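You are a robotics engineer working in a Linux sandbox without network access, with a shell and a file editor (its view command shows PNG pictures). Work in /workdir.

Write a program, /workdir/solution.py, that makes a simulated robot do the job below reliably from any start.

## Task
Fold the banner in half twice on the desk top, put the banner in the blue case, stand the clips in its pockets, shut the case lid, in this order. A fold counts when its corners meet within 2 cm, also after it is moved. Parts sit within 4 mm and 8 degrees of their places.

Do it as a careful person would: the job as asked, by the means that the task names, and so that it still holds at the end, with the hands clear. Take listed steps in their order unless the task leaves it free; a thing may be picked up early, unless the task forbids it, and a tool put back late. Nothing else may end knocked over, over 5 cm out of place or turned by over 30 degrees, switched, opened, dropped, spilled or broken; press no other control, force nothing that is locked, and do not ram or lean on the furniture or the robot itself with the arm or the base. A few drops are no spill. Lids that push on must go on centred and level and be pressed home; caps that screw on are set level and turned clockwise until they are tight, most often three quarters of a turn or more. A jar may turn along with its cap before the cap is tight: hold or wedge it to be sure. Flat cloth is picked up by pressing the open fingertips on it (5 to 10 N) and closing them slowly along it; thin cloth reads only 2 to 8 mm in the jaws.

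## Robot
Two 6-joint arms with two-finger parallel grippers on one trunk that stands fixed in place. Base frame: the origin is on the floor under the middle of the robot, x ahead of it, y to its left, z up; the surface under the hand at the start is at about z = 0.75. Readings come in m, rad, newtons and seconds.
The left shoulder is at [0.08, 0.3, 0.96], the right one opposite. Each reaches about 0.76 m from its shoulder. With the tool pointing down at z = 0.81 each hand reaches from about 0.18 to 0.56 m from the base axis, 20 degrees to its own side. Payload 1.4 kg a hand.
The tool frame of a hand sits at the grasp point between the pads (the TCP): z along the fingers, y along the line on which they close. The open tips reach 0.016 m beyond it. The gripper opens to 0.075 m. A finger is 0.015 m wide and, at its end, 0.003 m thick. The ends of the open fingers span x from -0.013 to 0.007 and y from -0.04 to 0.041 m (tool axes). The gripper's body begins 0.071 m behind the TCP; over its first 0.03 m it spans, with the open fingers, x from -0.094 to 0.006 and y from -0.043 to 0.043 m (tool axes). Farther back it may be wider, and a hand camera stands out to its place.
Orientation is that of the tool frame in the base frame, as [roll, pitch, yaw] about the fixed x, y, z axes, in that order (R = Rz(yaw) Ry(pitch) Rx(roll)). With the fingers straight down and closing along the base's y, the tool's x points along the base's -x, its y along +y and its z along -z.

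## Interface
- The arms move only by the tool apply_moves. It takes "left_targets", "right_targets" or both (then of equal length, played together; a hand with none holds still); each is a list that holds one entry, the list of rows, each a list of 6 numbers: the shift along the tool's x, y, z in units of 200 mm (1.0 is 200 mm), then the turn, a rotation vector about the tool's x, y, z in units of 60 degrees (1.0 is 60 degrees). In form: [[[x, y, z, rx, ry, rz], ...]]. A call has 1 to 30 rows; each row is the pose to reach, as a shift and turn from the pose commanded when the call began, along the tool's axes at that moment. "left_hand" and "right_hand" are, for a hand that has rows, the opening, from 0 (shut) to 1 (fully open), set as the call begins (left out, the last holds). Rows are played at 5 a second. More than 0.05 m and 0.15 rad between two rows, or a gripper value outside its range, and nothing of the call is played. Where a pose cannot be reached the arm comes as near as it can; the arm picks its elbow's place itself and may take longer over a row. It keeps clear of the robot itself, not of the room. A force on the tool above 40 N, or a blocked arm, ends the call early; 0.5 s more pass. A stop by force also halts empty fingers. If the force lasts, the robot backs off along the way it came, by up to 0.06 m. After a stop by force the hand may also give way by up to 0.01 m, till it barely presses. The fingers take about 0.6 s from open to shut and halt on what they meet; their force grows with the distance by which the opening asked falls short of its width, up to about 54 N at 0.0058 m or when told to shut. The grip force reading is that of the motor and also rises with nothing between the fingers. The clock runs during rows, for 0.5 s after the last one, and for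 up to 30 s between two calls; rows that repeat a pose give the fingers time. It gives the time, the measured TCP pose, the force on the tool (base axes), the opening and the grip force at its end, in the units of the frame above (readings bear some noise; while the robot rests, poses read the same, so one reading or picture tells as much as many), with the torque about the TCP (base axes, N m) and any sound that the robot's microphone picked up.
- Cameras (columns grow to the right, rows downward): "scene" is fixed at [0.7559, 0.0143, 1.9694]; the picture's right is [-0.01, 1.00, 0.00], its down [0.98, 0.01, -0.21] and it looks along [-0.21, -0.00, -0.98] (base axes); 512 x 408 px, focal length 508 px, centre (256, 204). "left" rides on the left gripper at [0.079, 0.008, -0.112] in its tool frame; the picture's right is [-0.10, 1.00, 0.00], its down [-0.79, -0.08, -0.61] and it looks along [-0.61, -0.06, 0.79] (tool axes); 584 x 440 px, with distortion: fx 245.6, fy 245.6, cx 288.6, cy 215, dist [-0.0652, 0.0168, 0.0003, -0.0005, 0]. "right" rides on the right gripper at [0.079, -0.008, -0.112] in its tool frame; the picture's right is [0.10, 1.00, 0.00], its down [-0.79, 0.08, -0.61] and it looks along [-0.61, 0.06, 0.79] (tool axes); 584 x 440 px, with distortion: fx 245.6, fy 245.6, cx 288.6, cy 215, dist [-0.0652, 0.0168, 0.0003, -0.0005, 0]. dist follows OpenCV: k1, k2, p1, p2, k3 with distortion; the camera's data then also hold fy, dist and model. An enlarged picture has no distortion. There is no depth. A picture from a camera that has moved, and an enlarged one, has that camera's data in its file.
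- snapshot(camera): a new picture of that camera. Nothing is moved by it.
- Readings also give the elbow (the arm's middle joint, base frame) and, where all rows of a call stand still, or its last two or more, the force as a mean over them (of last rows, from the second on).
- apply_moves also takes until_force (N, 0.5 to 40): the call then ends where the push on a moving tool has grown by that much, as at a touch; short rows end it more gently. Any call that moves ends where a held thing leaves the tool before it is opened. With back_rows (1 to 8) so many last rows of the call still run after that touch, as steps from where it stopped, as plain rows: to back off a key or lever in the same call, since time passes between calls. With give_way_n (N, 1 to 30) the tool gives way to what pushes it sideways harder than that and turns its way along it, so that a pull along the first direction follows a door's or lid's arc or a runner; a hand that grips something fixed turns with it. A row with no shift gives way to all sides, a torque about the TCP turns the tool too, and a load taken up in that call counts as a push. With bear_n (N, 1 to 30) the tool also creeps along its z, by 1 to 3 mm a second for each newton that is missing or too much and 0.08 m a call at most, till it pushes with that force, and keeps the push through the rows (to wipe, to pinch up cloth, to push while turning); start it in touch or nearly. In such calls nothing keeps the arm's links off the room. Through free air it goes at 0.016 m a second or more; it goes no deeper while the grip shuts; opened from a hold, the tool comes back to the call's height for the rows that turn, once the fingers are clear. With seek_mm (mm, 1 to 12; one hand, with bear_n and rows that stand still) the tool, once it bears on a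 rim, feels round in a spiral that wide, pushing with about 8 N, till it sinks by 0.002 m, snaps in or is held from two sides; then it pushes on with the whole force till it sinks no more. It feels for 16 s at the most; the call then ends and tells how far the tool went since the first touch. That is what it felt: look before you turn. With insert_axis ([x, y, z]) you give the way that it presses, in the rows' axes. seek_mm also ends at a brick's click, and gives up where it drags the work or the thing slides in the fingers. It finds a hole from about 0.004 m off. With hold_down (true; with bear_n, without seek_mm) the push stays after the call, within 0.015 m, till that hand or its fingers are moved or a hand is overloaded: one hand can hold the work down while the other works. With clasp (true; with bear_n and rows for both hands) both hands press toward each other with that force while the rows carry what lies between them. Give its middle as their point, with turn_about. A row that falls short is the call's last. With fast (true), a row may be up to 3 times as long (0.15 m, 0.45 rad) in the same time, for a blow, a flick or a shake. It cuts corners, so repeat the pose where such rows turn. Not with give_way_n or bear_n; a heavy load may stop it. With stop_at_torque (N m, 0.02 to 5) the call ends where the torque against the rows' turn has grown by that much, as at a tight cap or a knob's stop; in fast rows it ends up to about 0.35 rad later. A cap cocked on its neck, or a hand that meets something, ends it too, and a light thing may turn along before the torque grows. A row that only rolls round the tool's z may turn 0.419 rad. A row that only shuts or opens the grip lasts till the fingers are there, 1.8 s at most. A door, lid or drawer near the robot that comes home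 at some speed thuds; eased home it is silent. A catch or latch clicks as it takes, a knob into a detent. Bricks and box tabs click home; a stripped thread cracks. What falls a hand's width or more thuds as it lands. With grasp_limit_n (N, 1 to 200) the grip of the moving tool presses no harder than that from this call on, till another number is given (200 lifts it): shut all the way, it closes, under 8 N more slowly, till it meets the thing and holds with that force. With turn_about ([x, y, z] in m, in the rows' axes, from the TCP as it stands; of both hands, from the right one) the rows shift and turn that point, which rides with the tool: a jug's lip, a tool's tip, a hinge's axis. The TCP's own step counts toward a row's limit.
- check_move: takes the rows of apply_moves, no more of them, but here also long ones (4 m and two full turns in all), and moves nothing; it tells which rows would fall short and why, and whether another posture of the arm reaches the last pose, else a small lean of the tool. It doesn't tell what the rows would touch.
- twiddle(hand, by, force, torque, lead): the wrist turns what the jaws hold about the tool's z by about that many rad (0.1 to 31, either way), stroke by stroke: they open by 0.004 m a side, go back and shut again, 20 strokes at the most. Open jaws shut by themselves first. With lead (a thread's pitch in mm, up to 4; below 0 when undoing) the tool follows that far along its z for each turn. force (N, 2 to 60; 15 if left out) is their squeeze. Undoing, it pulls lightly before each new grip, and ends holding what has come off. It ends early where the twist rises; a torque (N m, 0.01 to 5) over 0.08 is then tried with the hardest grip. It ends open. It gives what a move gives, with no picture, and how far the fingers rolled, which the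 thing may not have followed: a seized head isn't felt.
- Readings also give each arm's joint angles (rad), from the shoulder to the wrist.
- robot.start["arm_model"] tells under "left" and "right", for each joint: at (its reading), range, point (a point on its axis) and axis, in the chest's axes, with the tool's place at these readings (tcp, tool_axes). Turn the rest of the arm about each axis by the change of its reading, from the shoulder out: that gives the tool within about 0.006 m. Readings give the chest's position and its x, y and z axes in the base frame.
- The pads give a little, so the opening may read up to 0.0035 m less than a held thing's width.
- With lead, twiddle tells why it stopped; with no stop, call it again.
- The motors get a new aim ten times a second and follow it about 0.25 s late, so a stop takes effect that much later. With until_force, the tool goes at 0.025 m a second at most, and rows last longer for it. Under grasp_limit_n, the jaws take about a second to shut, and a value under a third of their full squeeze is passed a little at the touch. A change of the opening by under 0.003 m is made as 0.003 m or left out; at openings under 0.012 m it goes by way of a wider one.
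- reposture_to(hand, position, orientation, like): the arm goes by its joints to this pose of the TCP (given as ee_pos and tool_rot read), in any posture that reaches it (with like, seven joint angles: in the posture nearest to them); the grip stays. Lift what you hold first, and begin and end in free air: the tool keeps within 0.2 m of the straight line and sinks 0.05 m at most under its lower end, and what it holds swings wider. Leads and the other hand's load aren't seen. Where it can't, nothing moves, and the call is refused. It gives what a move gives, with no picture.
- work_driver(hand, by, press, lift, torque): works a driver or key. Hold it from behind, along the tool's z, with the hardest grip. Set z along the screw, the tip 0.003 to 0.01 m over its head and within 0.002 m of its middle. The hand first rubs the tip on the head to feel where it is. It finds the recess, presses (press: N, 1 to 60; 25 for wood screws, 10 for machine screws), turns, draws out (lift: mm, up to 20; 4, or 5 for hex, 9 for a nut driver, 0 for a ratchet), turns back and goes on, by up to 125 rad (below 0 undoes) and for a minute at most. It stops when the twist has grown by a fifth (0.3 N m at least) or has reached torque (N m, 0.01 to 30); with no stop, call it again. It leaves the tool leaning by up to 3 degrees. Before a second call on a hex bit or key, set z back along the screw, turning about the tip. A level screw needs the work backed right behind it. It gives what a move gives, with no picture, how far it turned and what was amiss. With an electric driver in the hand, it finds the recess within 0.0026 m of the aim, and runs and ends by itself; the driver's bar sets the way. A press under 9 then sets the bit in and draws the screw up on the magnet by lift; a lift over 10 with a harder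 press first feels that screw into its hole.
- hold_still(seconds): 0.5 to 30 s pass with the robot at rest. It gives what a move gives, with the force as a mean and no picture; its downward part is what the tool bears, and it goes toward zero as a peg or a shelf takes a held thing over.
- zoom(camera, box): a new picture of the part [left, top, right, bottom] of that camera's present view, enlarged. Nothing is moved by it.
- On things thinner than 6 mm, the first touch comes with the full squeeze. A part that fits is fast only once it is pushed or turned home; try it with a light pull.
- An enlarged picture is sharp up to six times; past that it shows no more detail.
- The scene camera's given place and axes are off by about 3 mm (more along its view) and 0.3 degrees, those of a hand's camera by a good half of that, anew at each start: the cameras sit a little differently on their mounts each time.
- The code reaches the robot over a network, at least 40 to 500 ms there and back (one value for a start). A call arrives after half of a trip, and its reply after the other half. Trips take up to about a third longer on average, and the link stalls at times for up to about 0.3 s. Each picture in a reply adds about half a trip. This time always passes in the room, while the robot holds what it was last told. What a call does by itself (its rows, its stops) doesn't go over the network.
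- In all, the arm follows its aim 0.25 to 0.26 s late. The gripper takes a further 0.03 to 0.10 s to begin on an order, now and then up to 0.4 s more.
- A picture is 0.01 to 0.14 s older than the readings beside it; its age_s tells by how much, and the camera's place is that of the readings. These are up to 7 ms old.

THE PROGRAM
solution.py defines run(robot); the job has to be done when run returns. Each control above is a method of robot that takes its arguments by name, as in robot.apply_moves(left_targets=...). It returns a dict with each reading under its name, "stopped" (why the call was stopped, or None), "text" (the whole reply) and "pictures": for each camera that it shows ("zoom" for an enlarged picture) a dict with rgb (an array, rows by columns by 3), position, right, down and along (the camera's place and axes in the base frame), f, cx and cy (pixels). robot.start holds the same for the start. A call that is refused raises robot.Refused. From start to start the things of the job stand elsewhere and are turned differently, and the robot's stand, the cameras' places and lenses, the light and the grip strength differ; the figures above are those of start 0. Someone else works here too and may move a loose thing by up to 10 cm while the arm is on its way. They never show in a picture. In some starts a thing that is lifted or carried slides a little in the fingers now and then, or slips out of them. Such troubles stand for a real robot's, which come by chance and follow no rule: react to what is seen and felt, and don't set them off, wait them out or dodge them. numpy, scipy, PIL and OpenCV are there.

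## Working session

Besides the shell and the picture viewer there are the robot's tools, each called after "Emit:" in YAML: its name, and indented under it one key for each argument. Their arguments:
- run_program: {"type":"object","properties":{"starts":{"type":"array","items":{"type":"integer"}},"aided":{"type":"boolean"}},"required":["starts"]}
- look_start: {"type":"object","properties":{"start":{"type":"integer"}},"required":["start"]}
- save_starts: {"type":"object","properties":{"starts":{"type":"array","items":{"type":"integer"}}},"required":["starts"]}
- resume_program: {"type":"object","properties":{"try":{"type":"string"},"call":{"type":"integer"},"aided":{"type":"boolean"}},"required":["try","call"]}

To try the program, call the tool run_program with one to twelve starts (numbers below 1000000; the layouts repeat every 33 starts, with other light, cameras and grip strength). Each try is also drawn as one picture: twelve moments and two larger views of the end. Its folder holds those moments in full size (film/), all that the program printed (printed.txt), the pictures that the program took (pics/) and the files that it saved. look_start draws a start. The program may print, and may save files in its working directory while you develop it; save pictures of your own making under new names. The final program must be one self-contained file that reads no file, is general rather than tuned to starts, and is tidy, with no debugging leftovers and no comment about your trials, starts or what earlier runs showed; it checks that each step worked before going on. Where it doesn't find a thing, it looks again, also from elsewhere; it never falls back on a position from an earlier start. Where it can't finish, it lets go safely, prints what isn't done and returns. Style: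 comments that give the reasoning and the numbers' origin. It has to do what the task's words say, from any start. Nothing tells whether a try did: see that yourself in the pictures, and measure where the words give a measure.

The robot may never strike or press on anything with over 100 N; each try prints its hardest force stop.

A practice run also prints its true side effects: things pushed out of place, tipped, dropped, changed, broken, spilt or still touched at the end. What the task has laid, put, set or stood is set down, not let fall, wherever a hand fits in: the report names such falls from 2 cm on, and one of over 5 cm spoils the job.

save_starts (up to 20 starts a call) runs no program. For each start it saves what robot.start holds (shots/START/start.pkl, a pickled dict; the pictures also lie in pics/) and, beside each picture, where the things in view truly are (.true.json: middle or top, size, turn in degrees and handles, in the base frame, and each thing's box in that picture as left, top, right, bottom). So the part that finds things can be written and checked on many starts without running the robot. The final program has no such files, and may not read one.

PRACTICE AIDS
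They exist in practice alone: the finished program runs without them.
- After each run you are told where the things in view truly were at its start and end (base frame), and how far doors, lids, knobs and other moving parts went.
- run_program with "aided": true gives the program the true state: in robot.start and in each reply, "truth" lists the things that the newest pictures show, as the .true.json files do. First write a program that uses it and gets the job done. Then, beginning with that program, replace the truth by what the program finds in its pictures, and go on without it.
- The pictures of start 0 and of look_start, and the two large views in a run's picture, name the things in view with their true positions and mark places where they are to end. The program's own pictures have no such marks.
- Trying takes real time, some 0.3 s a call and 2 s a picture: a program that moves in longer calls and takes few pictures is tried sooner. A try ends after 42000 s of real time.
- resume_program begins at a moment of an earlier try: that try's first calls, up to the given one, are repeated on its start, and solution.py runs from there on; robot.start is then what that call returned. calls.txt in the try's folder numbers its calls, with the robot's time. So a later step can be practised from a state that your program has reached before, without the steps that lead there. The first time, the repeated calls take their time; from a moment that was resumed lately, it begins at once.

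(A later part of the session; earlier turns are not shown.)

```bash
cd /workdir; cat src/55_spread.py; cat src/30_bannerview.py
```

```text
# ---------------------------------------------------------------------------------------------
# Spreading the banner out
# ---------------------------------------------------------------------------------------------

DIAGONAL = np.hypot(LONG, SHORT)
GRIP_INSET = 0.02  # a pinched corner is held about this far in
DROPS = {LONG: SHORT - GRIP_INSET, DIAGONAL: LONG * SHORT / DIAGONAL}
APEX_ASIDE = (LONG**2 - SHORT**2) / (2 * DIAGONAL)  # of the free corners from the diagonal's middle
PLEAT_HEIGHT = 0.022  # of the cloth that stands between the fingers
HEM = 0.042  # a pleat this far behind a corner leaves the corner itself free
PATIENCE = 1800  # seconds after which the banner is given up; spreading and folding it once take about 400
BEAM_X, BEAM_HEIGHT = 0.163, 0.125  # the front of the beam that carries the arms, and how far over the desk a hand clears it


def length_held(span):
    """Which of the banner's lengths is taken to lie between hands that have it taut this far apart."""
    return DIAGONAL if span > LONG - 0.01 else LONG


class Spreader(ClothHands):
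    """Opens the heap out: by a corner, then by the diagonal, then by a long side.

    Each time the banner is hung and laid down again, the part that hung lowest trails behind, smooth and easy to take.
    """

    def __init__(self, arms, eyes):
        super().__init__(arms, eyes)
        self.tried = []

    def take_any(self, view):
        """Pinch the tip that is most like a corner. Returns the hand that holds it, or None."""
        def unlikeness(tip):
            return tip.angle - 5 * norm(tip.place - view.middle)

        tips = sorted(view.tips, key=unlikeness)[:4] + [view.tip_toward([-1, side]) for side in (-1, 0, 1)]
        choices = [choice for tip, hand in product(tips, HANDS) for choice in self.pinch_choices(hand, tip, ON_HEAP)[:1]]
        # A tip that has been tried in vain gives way to another.
        pinch = min(choices, default=None, key=lambda choice: unlikeness(choice.tip) + 0.3 * choice.cost + 0.3 * (choice.hand == "right")
                    + sum(norm(choice.tip.place - place) < 0.03 for place in self.tried))
        if pinch is None:
            raise Trouble("the banner is out of reach")
        self.tried.append(pinch.tip.place)
        return pinch.hand if self.pinch([pinch]) else None

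    def take_trailing(self, hand, expected, most_unlike):
        """Pinch the corner that trails about there, while the other hand keeps its hold. Returns whether that worked."""
        other = self.arms.aim[OTHER[hand]]

        def unlikeness(tip):
            return 10 * norm(tip.place - expected.place) + abs(wrap(bearing(tip.inward) - bearing(expected.inward))) + max(tip.angle - 1.7, 0)

        def tip_in(view):
            dbg_view(view, self)
            tips = view.tips + [view.tip_toward(-expected.inward)] if view.found else []
            return min((tip for tip in tips if view.seen[tip.index] and unlikeness(tip) < most_unlike), key=unlikeness, default=None)

        self.park([hand])
        tip = tip_in(self.eyes.banner())
        if tip is None:
            # The arm that holds may hide it from the scene camera.
            above = at(np.maximum(expected.place - [0.03, 0], [0.29, -1]), 0.2)
            hovers = [upright(hand, above, outward(hand, above) + twist) for twist in (0, 0.4, -0.4, 0.8, -0.8)]
            hover = max(hovers, key=lambda pose: round(min(between_arms({hand: pose, OTHER[hand]: other}), 2 * ARM_ROOM), 2))
            if not self.travel({hand: hover}, {hand: FULL_GAP}, 0.12, wait=2):
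                tip = tip_in(self.eyes.banner_near(hand, expected.place, LAYER, 0.22))
        if tip is None:
            return False
        log('trailing', hand[0], 'exp', mm(expected.place), 'off', mm(tip.place - expected.place), 'from holder', mm(norm(tip.place - other[0][:2])), round(unlikeness(tip), 1))
        choices = [choice for choice in self.pinch_choices(hand, tip, ON_TIP)[:40] if all(
            between_arms({hand: choice.pose(rise), OTHER[hand]: other}) > ARM_ROOM for rise in (0, 0.1))]
        return bool(choices) and self.pinch(choices[:1])

    def take_tail(self, holder):
        """Hung by any point, the banner's lowest point is a corner: lay that down sideways for the other hand to take."""
        arms, way = self.arms, np.array([0.0, SIDE[holder]])
        # Clear of the case, and where one hand can hold it high and the other reach it.
        beside = self.case.place[1]
        y = max(beside + 0.19, -0.13) if holder == "left" else np.clip(beside + 0.4, 0.03, 0.22)
        place = np.array([max(self.edge + 0.12, 0.36), y])

        def station(point, height, lean=0.0):
            # Leaning the way it goes, the hand leaves room over the tail.
            axes = turn(np.append(across(way), 0) * lean) @ tool(outward(holder, point))
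            return fingertips_at(holder, at(point, height), axes)

        midway = (fingertips(arms.aim[holder])[:2] + place + 0.1 * way) / 2
        if arms.go(holder, station(midway, 0.3), station(place, 0.53), speed=0.3, wait=2):
            return False
        if not self.shake({holder: np.append(SWING * way, -0.03)}):
            return False
        dbg_hung(self, 'single', holder)
        path = [station(place + along * way, height, lean) for along, height, lean in ((0.1, 0.42, 0), (0.26, 0.28, 0.3), (0.38, 0.2, 0.6))]
        if arms.go(holder, *path, speed=0.3) or not self.holds(holder):
            return False
        return self.take_trailing(OTHER[holder], Tip.square(place + 0.04 * way, way), 3.2)

    @property
    def overhang(self):
        """How far before the desk's edge the banner is let down."""
        return min((self.edge - BEAM_X) * 0.6, 0.05)

    def hanging_lane(self):
        """Where the banner can hang and be shaken clear of the case and of the robot."""
        return Lane([max(self.edge + 0.07, 0.31), max(self.case.place[1] + 0.39, 0.0)], 0.0)

    def stretch(self, grasp):
        """Lift the banner with both hands and draw it taut. Returns the grasp as it is then, or None."""
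        lane, height = self.hanging_lane(), grasp.drop + 0.06
        if not self.hang(grasp, lane, -HANG_BACK, height):
            return None
        # The arms are soft: where the hands no longer follow, the cloth is taut.
        while grasp.span < DIAGONAL and grasp.span - self.span() < 0.022:
            grasp = grasp.spanning(grasp.span + 0.025)
            if not self.carry([grasp.poses(lane, -HANG_BACK, height)], 0.1):
                return None
        log('taut', mm(self.span() - 0.008)); dbg_hung(self, 'taut')
        return grasp.spanning(self.span() - 0.008)

    def stretch_corners(self, span):
        """The same for hands that hold a corner each and start this far apart."""
        aim = self.arms.aim
        slant = self.hands_lane().slant
        # Hands that point nearly along their arms take least room; a twisted grip does no harm at this stage.
        yaws = {hand: outward(hand, point) + wrap(yaw_of(axes) - outward(hand, point)) for hand, (point, axes) in aim.items()}
        axes = {hand: tool(np.clip(yaws[hand] - slant + 0.4 * SIDE[hand], -0.7, 0.7) - 0.4 * SIDE[hand]) for hand in HANDS}
        grasp = self.stretch(Grasp(axes, {hand: SIDE[hand] * span / 2 for hand in HANDS}, DROPS[LONG]))
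        return grasp and Grasp(axes, grasp.lefts, DROPS[length_held(grasp.span)])

    def leave_to(self, holder):
        """The other hand lets go of the hanging banner."""
        self.arms.grip({OTHER[holder]: 0.05})
        self.park([OTHER[holder]])

    def take_diagonal(self, holder):
        """Each hand in turn takes the lowest corner, till the two hold opposite ones. Returns the grasp, or None."""
        # Good holds on the diagonal measured 0.46 to 0.49 m; in the end a worse one will do.
        for least in (0.45, 0.44, 0.41, 0.0):
            grasp = self.take_tail(holder) and self.stretch_corners(0.33)
            if not grasp or grasp.span > least:
                return grasp
            holder = OTHER[holder]
            self.leave_to(holder)

    @lru_cache(None)
    def ease_when_flat(self, x, y, ahead):
        """What it costs to take the banner this far behind its near edge, which is laid to (x, y) or comes to lie a little beyond."""
        lanes = Lane([x, y], 0.0), Lane([x + 0.02, y + 0.01], 0.07)
        return np.mean([pinching_cost(self.best_pair([lane.sides(ahead, LONG)], ON_FLAT, PLEAT)) for lane in lanes])

    def plan_lay(self, grasp, next_pinches):
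        """The best lane in which to lay the banner down, away from the robot, to be pinched next at these depths."""
        widths = (LONG, LONG) if length_held(grasp.span) == LONG else (0, grasp.span)
        lane, cost = self.best_lane(grasp, self.lanes(widths, grasp.drop, [0.0], (0.035, 0.06, 0.085)), lambda lane: [(lane, grasp.drop, 0.012)],
                                    lambda lane: sum(self.ease_when_flat(*lane.origin, ahead) for ahead in next_pinches))
        log('lane', mm(lane.origin), round(lane.slant, 2), 'cost', round(cost, 1))
        return lane

    def lay(self, grasp, next_pinches):
        """Shake the banner and lay it down. Returns the lane, or None.

        Its lower edge goes down between the robot and the desk and is drawn up over the desk's edge,
        which opens corners that are bent under.
        """
        lane, drop = self.plan_lay(grasp, next_pinches), grasp.drop
        aloft = Lane([self.hanging_lane().origin[0], lane.origin[1]], 0.0)
        if not (self.carry([grasp.poses(aloft, -HANG_BACK, drop + 0.07)]) and self.shake_out(aloft)):
            return None
        dbg_hung(self, 'shaken')
        brink = self.edge - lane.origin[0]
        gap = brink - self.overhang
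        stations = [(gap, drop - 0.08), (brink + 0.05, drop - 0.11), (0.6 * drop, 0.07), (drop - 0.035, 0.03), (drop, 0.012)]
        laid = (self.carry([grasp.poses(lane, gap, drop + 0.04)], 0.12, wait=5)
                and self.carry([grasp.poses(lane, *station) for station in stations], [0.12, 0.12, 0.15, 0.12, 0.08]))
        return lane if laid else None

    def upper_corner(self, lane):
        """For the banner laid down by its diagonal: the hand on whose side the upper layer's free corner lies, and about where.

        Only one face is printed, with a stripe along each short side, so just one of the two layers shows a stripe:
        the upper one if the middle, where they overlap, shows print too.
        """
        view = self.eyes.banner()
        if view.found:
            lane = Lane(lane.point(lane.local(view.line - lane.origin)[:, 0].min()), lane.slant)
        striped = max(HANDS, key=lambda hand: view.printed(lane, (0, 0.1), sorted([0.02 * SIDE[hand], 0.25 * SIDE[hand]])))
        # The middle's share of print measured over 0.16 on the front and under 0.02 on the back.
        hand = striped if view.printed(lane, (0.13, 0.3), (-0.08, 0.08)) > 0.07 else OTHER[striped]
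        dbg_view(view, self); log('upper', hand, 'striped', striped, round(view.printed(lane, (0.13, 0.3), (-0.08, 0.08)), 2))
        return hand, Tip.square(lane.point(0.015, SIDE[hand] * APEX_ASIDE), lane.ahead)

    def open_out(self, view):
        """Take the heap up and lay it down by a long side. A hand that took the lower layer's corner would twist it."""
        holder = self.take_any(view)
        grasp = holder and self.take_diagonal(holder)
        for _ in range(3):
            by_side = grasp and length_held(grasp.span) == LONG
            lane = grasp and self.lay(grasp, [HEM] if by_side else [])
            if not lane:
                break
            if by_side:
                self.release(dict.fromkeys(HANDS, 0.6 * lane.ahead), 0.05)
                break
            taker, corner = self.upper_corner(lane)
            self.release({taker: 0.6 * lane.ahead}, 0.05)
            grasp = self.take_trailing(taker, corner, 2.4) and self.stretch_corners(0.27)
            if grasp and grasp.span < SHORT + 0.01:
                self.leave_to(OTHER[taker])
                grasp = self.take_diagonal(OTHER[taker])
        self.let_go()

    def turn_over(self, pinches):
        """Lay the banner down anew by a pleat behind each near corner, so that its far edge trails and is drawn flat.

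        A pinched corner stays creased; these are only turned up in a hem, which falls open when it next hangs.
        """
        grasp = self.pinch(pinches, flat=True) and self.stretch(Grasp.of(pinches, SHORT - HEM - PLEAT_HEIGHT))
        lane = grasp and self.lay(grasp, [HEM, SHORT / 2])
        if lane:
            self.release(dict.fromkeys(HANDS, lane.ahead), 0.04)
        self.let_go()
        return bool(lane)

    def measure(self, slant=0.0):
        """The banner as a sheet, from a picture that it fills."""
        line = self.look().line
        low, high = line.min(0) - 0.03, line.max(0) + 0.03
        return Sheet(BannerView(self.eyes.desk(low, high), low, high), slant)

    @staticmethod
    def is_open(sheet):
        """Whether the banner lies in one layer but for its edges, with a long side toward the robot."""
        return (sheet.view.area > 0.55 * LONG * SHORT and -0.06 < sheet.width - LONG < 0.02
                and all(55 < np.degrees(corner.angle) < 130 for corner in sheet.near))

    @staticmethod
    def is_smooth(sheet, most_lack):
        """Whether its near edge has its whole length and two whole corners."""
        return sheet.width > LONG - 0.012 and all(corner.lack < most_lack and 80 < np.degrees(corner.angle) < 103 for corner in sheet.near)

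    def spread(self, make_room):
        """Returns the sheet once both long edges in turn have lain smooth toward the robot.

        If it lies open to begin with, it has just been unfolded, and its far edge was smooth before.
        """
        turns, smooth, self.tried = 0, True, []
        while self.arms.state["time"] < PATIENCE:
            make_room()
            sheet = self.measure(); dbg_sheet(self, sheet)
            # Blur takes up to 5 mm off a whole corner; one that is turned in lacks 11 mm or more.
            was_smooth, smooth = smooth, self.is_open(sheet) and self.is_smooth(sheet, 0.007 + 0.001 * turns)
            # A deeper hem would reach the middle, where the fingers pinch next.
            if smooth and was_smooth and sheet.depths.min() > SHORT - HEM - 0.02:
                return sheet
            pinches = turns < 6 and self.is_open(sheet) and self.best_pair([sheet.on_sides(HEM)], ON_FLAT, PLEAT)
            log('ROUND', 'turn' if pinches else 'diagonal', smooth)
            if pinches:
                turns, smooth = turns + 1, self.turn_over(pinches) and smooth
            else:
                turns, smooth = 0, False
                self.open_out(self.look())
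        raise Trouble("the banner would not lie or fold neatly")
# ---------------------------------------------------------------------------------------------
# Seeing the banner
# ---------------------------------------------------------------------------------------------

LONG, SHORT = 0.42, 0.297  # the banner's sides, measured where it lay flat


class Tip:
    """A pointed place of the banner's outline, with the two edges that leave it."""

    def __init__(self, place, edges, index=0):
        self.place, self.edges, self.index = place, edges, index
        self.inward = unit(edges[0] + edges[1])
        self.angle = float(np.arccos(np.clip(edges[0] @ edges[1], -1, 1)))
        self.lack = 0.0  # by how much the cloth falls short of it

    @classmethod
    def square(cls, place, inward):
        return cls(place, [heading(bearing(inward) + side * np.pi / 4) for side in (-1, 1)])

    @classmethod
    def side(cls, place, inward):
        """A place on a straight edge."""
        tip = cls(place, [-across(inward), across(inward)])
        tip.inward = inward
        return tip


class BannerView:
    """The banner's outline on the desk and the tips of that outline, from one picture."""

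    def __init__(self, camera, low, high, height=0.002):
        self.camera = camera
        self.chart = chart = Chart(low, high, height)
        self.tint = camera.sample(np.where(camera.hidden, 0, purpleness(camera.rgb)), chart.points)
        self.hidden = cv2.dilate(camera.sample(camera.hidden.astype(np.uint8), chart.points, 1), disc(4))
        self.hidden[[0, 1, -2, -1]] = self.hidden[:, [0, 1, -2, -1]] = 1
        ground = cv2.morphologyEx((self.tint > 0.3).astype(np.uint8), cv2.MORPH_OPEN, disc(1))
        # The print is too pale to tell from the floor by itself, but it is never far from the ground colour.
        mask = ground | (cv2.morphologyEx(ground, cv2.MORPH_CLOSE, disc(11)) & (self.tint > 0.06))
        labels, count = ndimage.label(ndimage.binary_fill_holes(cv2.morphologyEx(mask, cv2.MORPH_CLOSE, disc(2))))
        sizes = np.bincount(labels.ravel(), minlength=2)[1:]
        self.mask = labels == 1 + sizes.argmax()
        self.area = sizes.max() * chart.cell**2
        self.found = self.area > 4e-4
        self.tips, self.line = [], np.zeros((0, 2))
        if self.found:
            self.middle = chart.points[self.mask][:, :2].mean(0)
            self.line = self._even(chart.outline(self.mask))
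            self.seen = chart.read(self.hidden, self.line) == 0
            self.tips = self._find_tips()

    @staticmethod
    def _even(line):
        """The outline smoothed and with one point for each millimetre."""
        line = ndimage.gaussian_filter1d(line, 1.5, axis=0, mode="wrap")
        line = np.vstack([line, line[:1]])
        run = np.append(0, np.cumsum(np.linalg.norm(np.diff(line, axis=0), axis=1)))
        steps = np.arange(0, run[-1], 0.001)
        return np.column_stack([np.interp(steps, run, line[:, k]) for k in (0, 1)])

    def _find_tips(self):
        line = self.line
        ahead, behind = np.roll(line, -18, 0) - line, np.roll(line, 18, 0) - line
        opening = (np.arctan2(behind[:, 1], behind[:, 0]) - np.arctan2(ahead[:, 1], ahead[:, 0])) % (2 * np.pi)
        sharpest = (opening == ndimage.minimum_filter1d(opening, 31, mode="wrap")) & (opening < np.radians(140))
        return [self._tip_at(index) for index in np.flatnonzero(sharpest & self.seen)]

    def _tip_at(self, index):
        sides = [self.line[(index + sign * np.arange(5, 26)) % len(self.line)] for sign in (1, -1)]
        edges = [unit(side[10:].mean(0) - side[:10].mean(0)) for side in sides]
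        tip = Tip(self.line[index], edges, index)
        if tip.angle > np.radians(150):
            tip.inward = across(unit(edges[0] - edges[1]))
        return tip

    def tip_toward(self, direction):
        """The place of the outline that sticks out farthest in a direction."""
        index = int(np.argmax(self.line @ direction))
        return min([tip for tip in self.tips if norm(tip.place - self.line[index]) < 0.012] or [self._tip_at(index)],
                   key=lambda tip: tip.angle)

    def straight(self, index, steps):
        """A point of the line that fits the outline these steps on from an index, and its direction."""
        part = self.line[(index + steps) % len(self.line)]
        way = np.linalg.svd(part - part.mean(0), full_matrices=False)[2][0]
        return part.mean(0), way * np.sign(way @ (part[-1] - part[0]))

    def corner_toward(self, direction):
        """The corner farthest in a direction, placed where its two edges would meet even if it is turned in."""
        corner = self.tip_toward(direction)
        for _ in range(2):
            (first, onward), (second, back) = (self.straight(corner.index, sign * np.arange(28, 86)) for sign in (1, -1))
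            if abs(onward @ back) < 0.9:
                place = first + onward * np.linalg.solve(np.column_stack([onward, -back]), second - first)[0]
                gaps = np.linalg.norm(self.line - place, axis=1)
                corner = Tip(place, [onward, back], int(gaps.argmin()))
                corner.lack = max(0.0, -cv2.pointPolygonTest(self.line.astype(np.float32), tuple(map(float, place)), True))
        return corner

    def along_edge(self, corner, sign, distance):
        """The place on the outline that far from a corner, counterclockwise if the sign is 1."""
        order = (corner.index + sign * np.arange(len(self.line))) % len(self.line)
        index = order[np.argmax(np.linalg.norm(self.line[order] - corner.place, axis=1) >= distance)]
        return Tip.side(self.line[index], across(self.straight(index, np.arange(-22, 41) * sign)[1] * sign))

    def printed(self, lane, aheads, lefts):
        """The share of the banner that shows print in this part of a lane."""
        local = lane.local(self.chart.points[..., :2] - lane.origin)
        part = (cv2.erode(self.mask.astype(np.uint8), disc(4)) > 0) & (self.hidden == 0)
        for axis, (low, high) in enumerate((aheads, lefts)):
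            part &= (low < local[..., axis]) & (local[..., axis] < high)
        return (self.tint[part] < 0.3).sum() / (part.sum() + 100)


class Lane:
    """A strip of the desk along which the banner is drawn out; its trailing edge comes to rest at the origin."""

    def __init__(self, origin, slant, cost=0.0):
        self.origin, self.slant, self.cost = np.array(origin), slant, cost
        self.ahead, self.left = heading(slant), across(heading(slant))

    @classmethod
    def behind(cls, tips):
        """The lane that starts at an end of the banner, given as its left and right tip."""
        return cls((tips[0].place + tips[1].place) / 2, bearing(tips[0].place - tips[1].place) - np.pi / 2)

    def point(self, ahead, left=0.0):
        return self.origin + ahead * self.ahead + left * self.left

    def local(self, way):
        return np.stack([way @ self.ahead, way @ self.left], -1)

    def sides(self, ahead, width):
        """The places that far ahead on the left and the right edge of a cloth in the lane."""
        return [Tip.side(self.point(ahead, side * width / 2), -side * self.left) for side in (1, -1)]

    def ends(self, depth, left=0.0):
        """The places on the far and the near edge of a cloth in the lane."""
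        return [Tip.side(self.point(depth, left), -self.ahead), Tip.side(self.point(0, left), self.ahead)]


class Sheet(Lane):
    """The banner as a lane of about the given slant that starts between its two near corners."""

    def __init__(self, view, slant):
        way = Lane([0, 0], slant)
        self.view, self.near = view, [view.corner_toward(0.8 * side * way.left - way.ahead) for side in (1, -1)]
        lane = Lane.behind(self.near)
        super().__init__(lane.origin, lane.slant)
        self.width = norm(self.near[0].place - self.near[1].place)
        local = self.local(view.line - self.origin)
        self.extent = np.ptp(local, axis=0)
        # The depth in each of five strips, which a layer that sticks out adds to.
        strips = [local[abs(local[:, 1] - share * self.width) < 0.06 * self.width, 0] for share in (0.4, 0.2, 0, -0.2, -0.4)]
        self.depths = np.array([np.ptp(strip) if len(strip) else 0.0 for strip in strips])
        self.depth = float(np.median(self.depths))
        log('sheet', mm(self.origin), round(self.slant, 2), 'w', mm(self.width), 'd', mm(self.depths), 'ext', mm(self.extent), 'corners', [(mm(c.lack), round(np.degrees(c.angle))) for c in self.near], 'A', round(view.area, 3))

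    def is_neat(self, width, depth, most_apart):
        """Whether its outline is that of a fold of this size whose corners lie no farther apart than so.

        A layer that sticks out sideways adds as much to the width, a longer one half as much to the depth.
        A crease that stands up takes some off the depth, and blur takes a millimetre or two off the width.
        """
        apart = np.hypot(max(self.extent[1] - width + 0.001, 0), 2 * max(self.depths.max() - depth - 0.001, 0))
        return (apart < most_apart and max(corner.lack for corner in self.near) < 0.003 + most_apart / 2
                and self.width > width - 0.012 and self.depths.min() > depth - 0.018)

    def on_sides(self, distance):
        """The places on the left and the right edge that far from the near corners."""
        return [self.view.along_edge(corner, sign, distance) for corner, sign in zip(self.near, (-1, 1))]
```

```bash
cd /workdir; cat src/65_stow.py src/90_run.py dev/e26.py; cat dev/dbg.py
```

```text
# ---------------------------------------------------------------------------------------------
# Putting the banner in the case
# ---------------------------------------------------------------------------------------------

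STOW_HEIGHT = 0.108
TAIL = 0.18  # how much of the packet trails behind the fingers
TAIL_Y = 0.097  # where the packet's corners come to lie: it is 0.21 m long, in a case of 0.25 m


class Stower(Folder):
    """Takes the packet by the middle of its crease, all layers together, and draws it into the case."""

    def way_in(self, grip):
        """Poses that draw the packet over the wall and down to the floor.

        The hand stays high till the tail has dropped off the rim: lower, the tail would stand up against the wall and flip over.
        It keeps the tilt of its grip, as a tilt would steer the cloth aside.
        """
        case = self.case
        axes = yawed(case.yaw) @ turn([0.2, 0, 0]) @ tool(0, grip.tilt)
        start, rest = case.local(fingertips(grip.pose(0)))[1], TAIL_Y - TAIL
        stations = [(max(start - 0.06, 0.18), 0.075), (0.14, STOW_HEIGHT), (CASE_INSIDE - 0.92 * TAIL, STOW_HEIGHT),
                    (rest + 0.01, 0.06), (rest, 0.028), (rest, CASE_FLOOR + 0.012)]
        return [(case.point([BAY_X, y, height]) - TIP * axes[:, 2], axes) for y, height in stations]

    def draw_in(self, grip):
        if not self.eyes.check_case(self.case):
            self.eyes.find_case(self.eyes.scene())
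        grip.height -= 0.003
        # If need be the outer layer will do, as the inner one lies within it all the way.
        self.shut_on(grip)
        if self.holds("right") and not self.arms.go("right", *self.way_in(grip), speed=[0.1] * 2 + [0.06] * 4) and self.holds("right"):
            dbg_hover(self, 'right'); dbg_spread(self, 'inside', Lane(self.case.place, 0))
            self.release({"right": -0.4 * across(heading(self.case.yaw))}, 0.04)

    def look_at_case(self, *heights):
        """The banner in the case and beside it as if it lay at each of these heights, with its outline in the case's frame."""
        self.park()
        self.locate_case()
        low, high = self.case.place - 0.16, self.case.place + [0.16, 0.28]
        camera = self.eyes.desk(low, high)
        views = [BannerView(camera, low, high, height) for height in heights]
        return [(view, (view.line - self.case.place) @ yawed(self.case.yaw)[:2, :2]) for view in views]

    def is_stowed(self):
        """Whether the banner lies within the rim and clear of the pockets, with its layers still on one another."""
        (view, outline), (_, at_rim) = self.look_at_case(CASE_FLOOR + LAYER, CASE_RIM)
        dbg_view(view, self)
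        if not view.found:
            return False
        packet = Sheet(view, self.case.yaw - np.pi / 2)
        # When there is no time for another attempt, a doubtful fold is better than none.
        most_apart = PACKET_APART if self.arms.state["time"] < PATIENCE - 200 else 2 * PACKET_APART
        log('STOWED x', mm([outline[:, 0].min(), outline[:, 0].max()]), 'y', mm([outline[:, 1].min(), outline[:, 1].max()]), 'rim', mm(np.abs(at_rim).max(0)))
        dbg_fold(self, 3, packet, SHORT / 2, LONG / 2, most_apart); dbg_stowed(self)
        return (outline[:, 0].min() > DIVIDER_X[0] - 0.006 and np.abs(at_rim).max() < CASE_HALF + 0.004
                and packet.is_neat(SHORT / 2, LONG / 2, most_apart))

    def take_out(self):
        """Lift the banner back onto the desk if any of it is in the case. Returns whether it was."""
        for attempt in range(4):
            [(view, outline)] = self.look_at_case(CASE_FLOOR + LAYER)
            if np.abs(outline).max(1).min(initial=1) > CASE_HALF + 0.01:
                return attempt > 0
            # The hand fits in the middle of the bay, and beside the case.
            x, y, _ = np.moveaxis(self.case.local(view.chart.points), -1, 0)
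            free = (abs(x - 0.015) < 0.05) & (abs(y) < 0.06) | (abs(x) < 0.08) & (y > CASE_HALF + 0.07)
            depth = ndimage.distance_transform_edt(view.mask) * free
            place, ahead = view.chart.points[np.unravel_index(depth.argmax(), depth.shape)][:2], heading(self.case.yaw)
            tip = Tip.side(place - PLEAT_INSET * ahead, ahead)
            if depth.max() > 0 and self.pinch([Pinch("right", tip, self.case.yaw, 0.3, ON_TIP)], flat=True):
                # High enough for the banner to hang clear of the walls, should it fall open.
                self.arms.go("right", *(upright("right", at(place + [-0.05, aside], 0.45), self.case.yaw) for aside in (0, 0.3)))
            self.let_go()
        raise Trouble("the banner lies badly in the case and would not come out")

    def stow(self, grip):
        """Returns whether the packet is in the case. If it is not, the banner is on the desk."""
        self.draw_in(grip)
        if not self.holds("right") and self.is_stowed():
            return True
        self.let_go()
        self.take_out()
        return False

    def pack(self, make_room):
        """Spread, fold twice and stow. Whichever of these goes wrong, the banner is spread out anew."""
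        while True:
            sheet = self.spread(make_room)
            self.locate_case()
            strip = self.fold_once(sheet)
            if strip:
                self.press_corners(strip)
                grip = self.fold_again(strip)
                if grip and self.stow(grip):
                    return
            self.unfold()
# ---------------------------------------------------------------------------------------------
# The job
# ---------------------------------------------------------------------------------------------


def get_ready(crew):
    """Clear the scene camera's view, find the case, and learn from it how far off arms and cameras are."""
    arms = crew.arms
    arms.follow({hand: [raised(arms.aim[hand], 0.04), PARKED[hand]] for hand in HANDS}, 0.4)
    crew.locate_case()
    calibrate(crew.eyes)


def run(robot):
    arms = Arms(robot)
    eyes = Eyes(robot, arms)
    cloth, clips, lid = Stower(arms, eyes), ClipHands(arms, eyes), LidHand(arms, eyes)
    steps = [("find the case", lambda: get_ready(cloth)),
             ("fold the banner twice and put it in the case", lambda: cloth.pack(clips.clear_lane)),
             ("stand the clips in the pockets", clips.stand_clips),
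             ("shut the lid", lid.shut_lid)]
    for number, (_, step) in enumerate(steps):
        try:
            step()
        except (Trouble, robot.Refused) as trouble:
            print(f"Stopped, as {trouble}. Not done: " + "; ".join(name for name, _ in steps[number:]) + ".")
            with suppress(Trouble, robot.Refused):
                if eyes.case:
                    cloth.let_go()
            return
    print("The banner is folded and in the case, the clips stand in the pockets, and the lid is shut.")
def main(robot):
    CAP[0]=1100
    _job(robot)
_job=run
import time as _time, pickle as _pickle
_T0=_time.time()
_A=[None]
def log(*x):
    t=_A[0].state['time'] if _A[0] else 0
    with open('log.txt','a') as f: print(f"[{t}|{_time.time()-_T0:.0f}]",*x,file=f)
def thing(r,name): return [t for t in r.get('truth',[]) if t['name']==name]
def show(a,tag,hands=HANDS):
    _A[0]=a
    for h in hands:
        p,R=a.pose(h)
        log(tag,h[0],p.round(3),'err',np.round((p-a.aim[h][0])*1000).astype(int),np.round(np.degrees(turn_between(a.aim[h][1],R))).astype(int),'F',a.state[h+'_force'],'gap',a.gap(h),(a.state['stopped'] or '')[:90])
def mm(v): return str(np.round(np.asarray(v)*1000).astype(int).tolist()).replace(' ','')
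def corners(r):
    t=thing(r,'banner')
    return np.array(t[0]['own_corners']) if t else None
def ban(r,tag=''):
    t=thing(r,'banner')
    if t:
        C=np.array(t[0]['own_corners'])
        log('  ban',tag,mm(C-[0,0,.75]),t[0].get('lies_open'),mm(t[0]['top_z']-.75),mm([norm(C[i]-C[(i+1)%4]) for i in range(4)])); return C
def hung(s,tag,hand='left'):
    s.eyes.robot.snapshot(camera='scene'); C=corners(s.eyes.robot.last)
    if C is not None and tag in('single','taut'): log('  ',tag,[mm(np.linalg.norm(C-fingertips(s.arms.pose(h)),axis=1)/10) for h in ([hand] if tag=='single' else HANDS)])
    elif C is not None: log('  ',tag,mm((C-s.arms.pose(hand)[0])/10),mm([norm(C[i]-C[(i+1)%4]) for i in range(4)]))
def proj0(c,p):
    d=np.array(p)-c['position']; z=d@c['along']
    return np.array([c['cx']+c['f']*(d@c['right'])/z,c['cy']+c['f']*(d@c['down'])/z])
def zoom_at(robot,c,p,half):
    u=proj0(c,p); r=half*c['f']/((np.array(p)-c['position'])@c['along'])
    box=[max(0,int(u[0]-r)),max(0,int(u[1]-r)),min(512,int(u[0]+r)),min(408,int(u[1]+r))]
    return robot.zoom(camera='scene',box=box)
def lean(hand,p,yaw=None,tmin=0.0,room=0.2):
    o=outward(hand,p)
    for t in np.arange(tmin,1.5,0.05):
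        R=tool(o if yaw is None else yaw,t,o)
        if joint_room(hand,np.array(p),R)>room: return np.array(p),R
    log('unreachable',hand,p); return np.array(p),tool(o if yaw is None else yaw,0.6,o)
import re as _re
CAP=[400]
class TimeUp(BaseException): pass
class Spy:
    "keeps the truth of the last picture"
    def __init__(s,r): s.r=r; s.start=r.start; s.last=r.start; s.Refused=r.Refused; s.n=0; s.t=0; s.ex=''
    def __getattr__(s,k):
        f=getattr(s.r,k)
        def g(*a,**kw):
            out=f(*a,**kw); s.n+=1
            s.t=out.get('time',getattr(s,'t',0))
            if out.get('pictures'): s.last=out
            for t in out.get('truth') or []:
                if t['name']=='blue case':
                    c=np.array([*t['centre'][:2],t['yaw']*.002]); o=vars(s).setdefault('c0',c)
                    if norm(c-o)>.004: s.c0=c; log('CASE MOVED',mm(c[:2]-o[:2]),round((c[2]-o[2])/.002))
            if out.get('stopped'): log('STOP',out['stopped'].split(';')[0].replace('stopped in ','').replace('the force on the tool passed its limit at','FORCE')[:70],*([] if 'left the tool' in out['stopped'] else [(out[h+'_ee_pos'],out[h+'_force'],np.round(out[h+'_joint angles'],2).tolist(),len(kw.get(h+'_targets',[[]])[0]),np.round(kw.get(h+'_targets',[[[0]]])[0][-1],2).tolist()) for h in HANDS if h+' hand' in out['stopped']]))
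            if k not in('snapshot','zoom'):
                ex=[l for l in out.get('text','').splitlines() if l.strip() and not _re.match(r'(time|left_|right_|chest|stopped)',l) and 'stopped in row' not in l and 'joints allow' not in l and 'stops so far' not in l]
                if ex and ' '.join(ex)!=getattr(s,'ex',''): s.ex=' '.join(ex); log('TEXT',s.n,s.ex[:330])
            if s.t>CAP[0]: raise TimeUp()
            return out
        return g
def run(robot):
    import traceback
    try: main(Spy(robot))
    except TimeUp: log('TIME UP')
    except Exception: log(traceback.format_exc()[-900:])
_N=[0]
def save_view(v,label=''):
    im=np.ascontiguousarray(v.camera.sample(v.camera.rgb,v.chart.points)[...,::-1])
    px=lambda p:tuple(int(round(x)) for x in ((p-v.chart.low)/v.chart.cell)[::-1])
    if v.found:
        for p in v.line[::3]: cv2.circle(im,px(p),0,(0,255,0),-1)
        for t in v.tips:
            col=(0,255,255)
            for e in t.edges: cv2.line(im,px(t.place),px(t.place+e*0.02),col,1)
            cv2.putText(im,f'{np.degrees(t.angle):.0f}',px(t.place-0.016*t.inward),0,0.6,col,2)
    cv2.putText(im,label+f' A={v.area:.3f}',(3,im.shape[0]-8),0,0.7,(255,255,255),2)
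    _N[0]+=1; cv2.imwrite(f'view{_N[0]:02d}.jpg',im)
CK={}
def checkpoint(tag,a,e,extra=None):
    A={k:v for k,v in vars(a).items() if k!='robot'}; A['state']={k:v for k,v in a.state.items() if k not in('pictures','truth')}
    E={k:v for k,v in vars(e).items() if k not in('robot','arms','overview','case','first_case')}
    ov=dict(vars(e.overview)); ov['rgb']=e.overview.rgb.shape
    _pickle.dump(dict(n=a.robot.n,A=A,E=E,ov=ov,case=vars(e.case),first=vars(e.first_case),extra=extra,t=a.robot.t),open(f'ck_{tag}.pkl','wb'))
    log('checkpoint',tag,a.robot.n)
def restore(robot):
    import base64
    cks=[_pickle.loads(base64.b64decode(v)) for v in CK.values()]
    c=min(cks,key=lambda c:abs(c['t']-robot.start['time'])); log('restored',c['n'],c['t'],robot.start['time'])
    def mk(cls,d): o=cls.__new__(cls); vars(o).update(d); return o
    a=mk(Arms,c['A']); a.robot=robot; e=mk(Eyes,c['E']); e.robot,e.arms=robot,a
    e.overview=mk(Camera,c['ov']); e.overview.rgb=np.zeros(c['ov']['rgb'],np.uint8); e.case=mk(Case,c['case']); e.first_case=mk(Case,c['first'])
    robot.n=c['n']; _A[0]=a; robot.extra=c['extra']
    return a,e
def begin(robot):
    if CK and robot.start.get('time',1)>0: return restore(robot)
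    a=Arms(robot); _A[0]=a; e=Eyes(robot,a)
    a.follow({k:[(a.aim[k][0]+[0,0,0.04],a.aim[k][1]),PARKED[k]] for k in HANDS},speed=0.4)
    Crew(a,e).locate_case(); calibrate(e); checkpoint('cal',a,e)
    return a,e
def start_no():
    import os,re
    return os.getcwd()
def which(robot):
    "layout number from the truth"
    b=thing(robot.start,'banner')[0]['own_corners'][0]
    return min(LAYOUTS,key=lambda k:norm(np.array(LAYOUTS[k])-b))
def tclips(robot): log('  true',[(t['centre'],t['yaw'],t['tilt']) for t in robot.last.get('truth',[]) if 'clip' in t['name'] or t['name']=='blue case'])
LAYOUTS={0: [0.41, 0.13, 0.774], 1: [0.371, 0.095, 0.752], 2: [0.264, 0.204, 0.766], 3: [0.355, 0.111, 0.76], 4: [0.384, 0.037, 0.776], 5: [0.43, -0.028, 0.779], 6: [0.461, 0.215, 0.751], 7: [0.455, 0.172, 0.764], 8: [0.339, 0.218, 0.768], 9: [0.455, 0.103, 0.768], 10: [0.451, 0.269, 0.766], 11: [0.374, 0.198, 0.764], 12: [0.416, 0.285, 0.763], 13: [0.463, 0.358, 0.768], 14: [0.434, 0.213, 0.751], 15: [0.409, 0.361, 0.765], 16: [0.43, -0.039, 0.76], 17: [0.359, 0.042, 0.765], 18: [0.434, 0.183, 0.754], 19: [0.412, 0.157, 0.77], 20: [0.351, 0.272, 0.754], 21: [0.394, 0.184, 0.766], 22: [0.449, 0.252, 0.764], 23: [0.359, 0.181, 0.765], 24: [0.354, 0.311, 0.776], 25: [0.341, 0.253, 0.765], 26: [0.44, 0.336, 0.768], 27: [0.438, 0.376, 0.759], 28: [0.355, 0.179, 0.762], 29: [0.404, -0.034, 0.76], 30: [0.4, 0.203, 0.773], 31: [0.424, 0.162, 0.751], 32: [0.388, 0.235, 0.758]}
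def dbg_view(v,s): save_view(v); ban(s.eyes.robot.last)
def dbg_hung(s,*a): hung(s,*a)
_V={}
def dbg_near(v,hand): _V[hand]=v
def dbg_corner(ex,c,hand):
    v=_V[hand]
    log('  corner',hand[0],'exp',mm(ex.place),'got',c and (mm(c.place-ex.place),mm(c.missing)))
    im=np.ascontiguousarray(v.camera.sample(v.camera.rgb,v.chart.points)[...,::-1])
    px=lambda p:tuple(int(round(x)) for x in ((p-v.chart.low)/v.chart.cell)[::-1])
    if v.found:
        for p in v.line[v.seen][::3]: cv2.circle(im,px(p),0,(0,255,0),-1)
    cv2.circle(im,px(ex.place),2,(255,255,0),-1)
    if c: cv2.circle(im,px(c.place),2,(0,0,255),-1)
    _N[0]+=1; cv2.imwrite(f'corner{_N[0]:02d}.jpg',im)
def dbg_pinch(s,ps,tag):
    a=s.arms
    for p in ps:
        q,R=a.pose(p.hand); t=fingertips((q,R))-fingertips(p.pose(0))
        p.note=(getattr(p,'note','') if tag!='press' else '')+f" {tag} {1000*t[:2]@p.closing:.0f},{1000*t[:2]@across(p.closing):.0f},{1000*t[2]:.0f}"
        if tag=='up': log('pinch',p.hand[0],mm(p.tip.place),f'ang {np.degrees(p.tip.angle):.0f} yaw {np.degrees(p.yaw):.0f} tilt {p.tilt:.1f} askew {np.degrees(np.arccos(min(1,p.closing@p.tip.inward))):.0f}',p.note,'gap',a.gap(p.hand))
        if tag=='up': s.eyes.robot.snapshot(camera=p.hand)
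def inlane(C,lane): return mm([[*lane.local(c[:2]-lane.origin),c[2]-.75] for c in C])
def dbg_release(s,tag,lane,places):
    a=s.arms
    if tag in('down','open','pinched'):
        for h in HANDS:
            if stride(a.aim[h],PARKED[h])>.01: s.eyes.robot.snapshot(camera=h)
    C=corners(s.eyes.robot.last)
    if tag=='down': log('  tips',[(inlane([fingertips(a.pose(h))],lane),places and mm(lane.local(fingertips(a.pose(h))[:2]-places[h])),round(np.degrees(yaw_of(a.pose(h)[1])-lane.slant)),round(float(np.arccos(-a.pose(h)[1][2,2])),2)) for h in HANDS])
    if C is not None: log('  ',tag,inlane(C,lane))
def truth_now(s):
    s.eyes.robot.snapshot(camera='scene'); return corners(s.eyes.robot.last)
def dbg_halves(s,tag,lane):
    C=truth_now(s)
    if C is None: return
    m=(fingertips(s.arms.pose('left'))+fingertips(s.arms.pose('right')))/2
    log('  ',tag,mm([[*lane.local((c-m)[:2]),(c-m)[2]] for c in C]),'span',mm(s.span()))
def dbg_single(s,hand,lane):
    C=truth_now(s); s.eyes.robot.snapshot(camera=hand)
    if C is None: return
    m=fingertips(s.arms.pose(hand)); log('   hung1',mm([[*lane.local((c-m)[:2]),(c-m)[2]] for c in C]),'gap',s.arms.gap(hand))
def dbg_fold(s,n,lane):
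    C=corners(s.eyes.robot.last)
    if C is None: return True
    if n==1:
        i=np.argsort(C[:,:2]@lane.left); e=[]
        for k in (i[2:],i[:2]):
            k=k[np.argsort(C[k,2])]; e.append(C[k[1]]-C[k[0]])
        worst=max(map(norm,e)); log('FOLD1 true',mm(worst),'top-bottom l,r',[mm([*lane.local(x[:2]),x[2]]) for x in e],inlane(C,lane))
    else:
        worst=max(norm(p-q) for p in C for q in C); log('FOLD%d true'%n,mm(worst),inlane(C,lane))
    checkpoint(f'fold{n}',s.arms,s.eyes,(lane.origin,lane.slant))
    s.worst=worst
    if n<3:
        save_view(lane.view,f"{s.arms.state['time']:.0f} F{n} {1000*worst:.0f}")
        for k in ([0,1] if n==1 else [int(lane.near[1].place[0]<lane.near[0].place[0])]): shot2(s.eyes,lane.near[k],f'{s.arms.state["time"]:.0f} F{n} {1000*worst:.0f}')
    return worst<(.06 if n==1 else .09)
def dbg_pocket(s,pocket):
    T=s.eyes.robot.last.get('truth',[]); c=[t for t in T if t['name']=='blue case']
    cl=[t for t in T if 'clip' in t['name']]
    if cl:
        q=s.arms.pose('right')[0]; t=min(cl,key=lambda t:norm(np.array(t['centre'])-q))
        o=np.array(c[0]['centre'][:2]) if c else s.case.place
        log('    true',mm(np.array(t['centre'])-[o[0]+POCKET_X,o[1]+pocket,.769]),t['yaw'],t['tilt'],c and (c[0]['centre'][:2],c[0]['yaw']),'F',s.arms.state['right_force'])
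def dbg_steps(s,pocket,steps):
    if not getattr(s,'stepwise',False): yield steps; return
    for part in (steps[:2],steps[2:3],steps[3:4],steps[4:]):
        yield part
        if part[-1] is not steps[-1]: s.eyes.robot.snapshot(camera='right'); dbg_pocket(s,pocket)
def dbg_lid(s,tag,shift):
    s.eyes.robot.snapshot(camera='right'); a=s.arms
    log('lid',tag,'shift',mm(shift),'err',mm(a.pose('right')[0]-a.aim['right'][0]),'gap',a.gap('right'),a.state['right_force'],[(t['name'],t.get('now'),t.get('centre')) for t in s.eyes.robot.last.get('truth',[]) if t['name'] in('case lid','blue case')])
def dbg_seated(s,pocket):
    cam=s.eyes.from_hand('right'); case=s.eyes.case_from('right',cam); dbg_pocket(s,pocket)
    if case: seated_in(cam,*case,pocket)
_K=[0]
def shot(e,hand,p,r,tag):
    "zoomed picture round p with the true corners drawn in"
    robot=e.robot
    if hand=='scene':
        cam=e.scene(box_corners(np.array(p)-[r,r,0],np.array(p)+[r,r,0.01]))
    else:
        a=e.arms; c0=e.from_hand(hand); u=np.clip(c0.pixels(np.array(p)),r,[584-r,440-r])
        cam=Camera(robot.zoom(camera=hand,box=[int(u[0]-r),int(u[1]-r),int(u[0]+r),int(u[1]+r)])['pictures']['zoom'])
        (ra,rx),(pt,ax)=a.reading(hand),a.pose(hand)
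        cam=cam.moved(np.append(pt-ra,turn_between(rx,ax)),ra); cam=cam.moved((e.mount_error[hand].reshape(2,3)@ax.T).ravel(),pt)
    im=np.clip(cam.rgb[...,::-1]*1.4,0,255).astype(np.uint8).copy(); C=ban(robot.last,tag)
    for c in ([] if C is None else C):
        u,v=(tuple(int(x) for x in np.clip(cam.pixels(q),-999,1999)) for q in (c,at(c,0))); cv2.circle(im,u,3,(0,0,255),-1); cv2.line(im,u,v,(0,255,0),1)
    cv2.putText(im,tag,(3,22),0,.7,(0,255,255),2); _K[0]+=1; cv2.imwrite(f'shot{_K[0]:02d}.jpg',im); return C
def shot2(e,t,tag):
    global log
    keep,log=log,lambda *x:None
    try: shot(e,'scene',at(t.place+0.025*t.inward,0),0.06,tag)
    finally: log=keep
def dbg_view(v,s): save_view(v,f"{s.arms.state['time']:.0f}")
def dbg_sheet(s,sheet):
    C=corners(s.eyes.robot.last)
    if C is None or sheet.view.area<.06: return
    i=np.argsort(C[:,:2]@sheet.ahead); out=[]
    for k in (i[:2],i[2:]):
        for j in k[np.argsort(-C[k,:2]@sheet.left)]: out.append(f'{j}:'+mm([*sheet.local(C[j,:2]-sheet.origin),C[j,2]-.75]))
    log('  TRUE',' '.join(out))
def dbg_enough(s,sheet,turns): return turns>=getattr(s,'enough',9) and s.is_open(sheet)
def dbg_keel(s,tag,strip):
    o=strip.point(0.1); cam=s.eyes.scene(box_corners(at(o,0)-[.17,.25,0],at(o,0)+[.17,.25,.01])); C=corners(s.eyes.robot.last)
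    _K[0]+=1; im=np.clip(cam.rgb[...,::-1]*1.3,0,255).astype(np.uint8).copy(); cv2.putText(im,tag,(3,22),0,.7,(0,255,255),2); cv2.imwrite(f'shot{_K[0]:02d}.jpg',im)
    if C is not None: log('  keel',tag,inlane(C,strip),[s.arms.gap(h) for h in HANDS])
def dbg_hover(s,hand):
    s.eyes.robot.snapshot(camera=hand)

def dbg_fold(s,n,lane,*size):
    if not lane: log('FOLD%d not laid'%n); return
    C=corners(s.eyes.robot.last); worst=-.001; neat=size and lane.is_neat(*size)
    if C is not None and n==1:
        i=np.argsort(C[:,:2]@lane.left); e=[]
        for k in (i[2:],i[:2]):
            k=k[np.argsort(C[k,2])]; e.append(C[k[1]]-C[k[0]])
        worst=max(map(norm,e)); log('FOLD1 true',mm(worst),neat,'top-bottom l,r',[mm([*lane.local(x[:2]),x[2]]) for x in e],inlane(C,lane))
    elif C is not None:
        worst=max(norm(p-q) for p in C for q in C); log('FOLD%d true'%n,mm(worst),neat,inlane(C,lane))
    checkpoint(f'fold{n}_{s.arms.robot.n}',s.arms,s.eyes,(lane.origin,lane.slant))
    if n<3: save_view(lane.view,f"{s.arms.state['time']:.0f} F{n} {1000*worst:.0f}")

def dbg_print(p): return [round(float(p.view.printed(p,(a,a+.04),(-.06,.06))),2) for a in (0,.04,.08,.12,.16)]
_ai=Arms.__init__
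def _ai2(s,r): _A[0]=None; _ai(s,r); _A[0]=s
Arms.__init__=_ai2
_f1=Folder.fold_once
def _f2(s,k): checkpoint(f'flat_{s.arms.robot.n}',s.arms,s.eyes); return _f1(s,k)
Folder.fold_once=_f2
_sc=ClipHands.stand_clips
def _sc2(s): checkpoint('stowed',s.arms,s.eyes); _sc(s); checkpoint('clips',s.arms,s.eyes)
ClipHands.stand_clips=_sc2


def dbg_slide(s,ps):
    for p in ps:
        if p.scoop and len(ps)==1 and p.tip.angle>3:
            t=fingertips(s.arms.pose(p.hand))-fingertips(p.pose(0)); p.note+=f" {1000*(t[:2]@p.closing+s.arms.gap(p.hand)/2-p.opening/2):.0f}"
def dbg_spread(s,tag,lane):
    C=corners(s.eyes.robot.last)
    if C is not None: log('  ',tag,mm(max(norm(p-q) for p in C for q in C)),inlane(C,lane))

_tr=Folder.take_ridge
def _tr2(s,k):
    r=_tr(s,k); dbg_keel(s,k.hand,k.ridge); return r
Folder.take_ridge=_tr2

def dbg_stowed(s):
    c=s.case; shot(s.eyes,'scene',c.point([-.03,.085,.006]),.05,'stowed')
```

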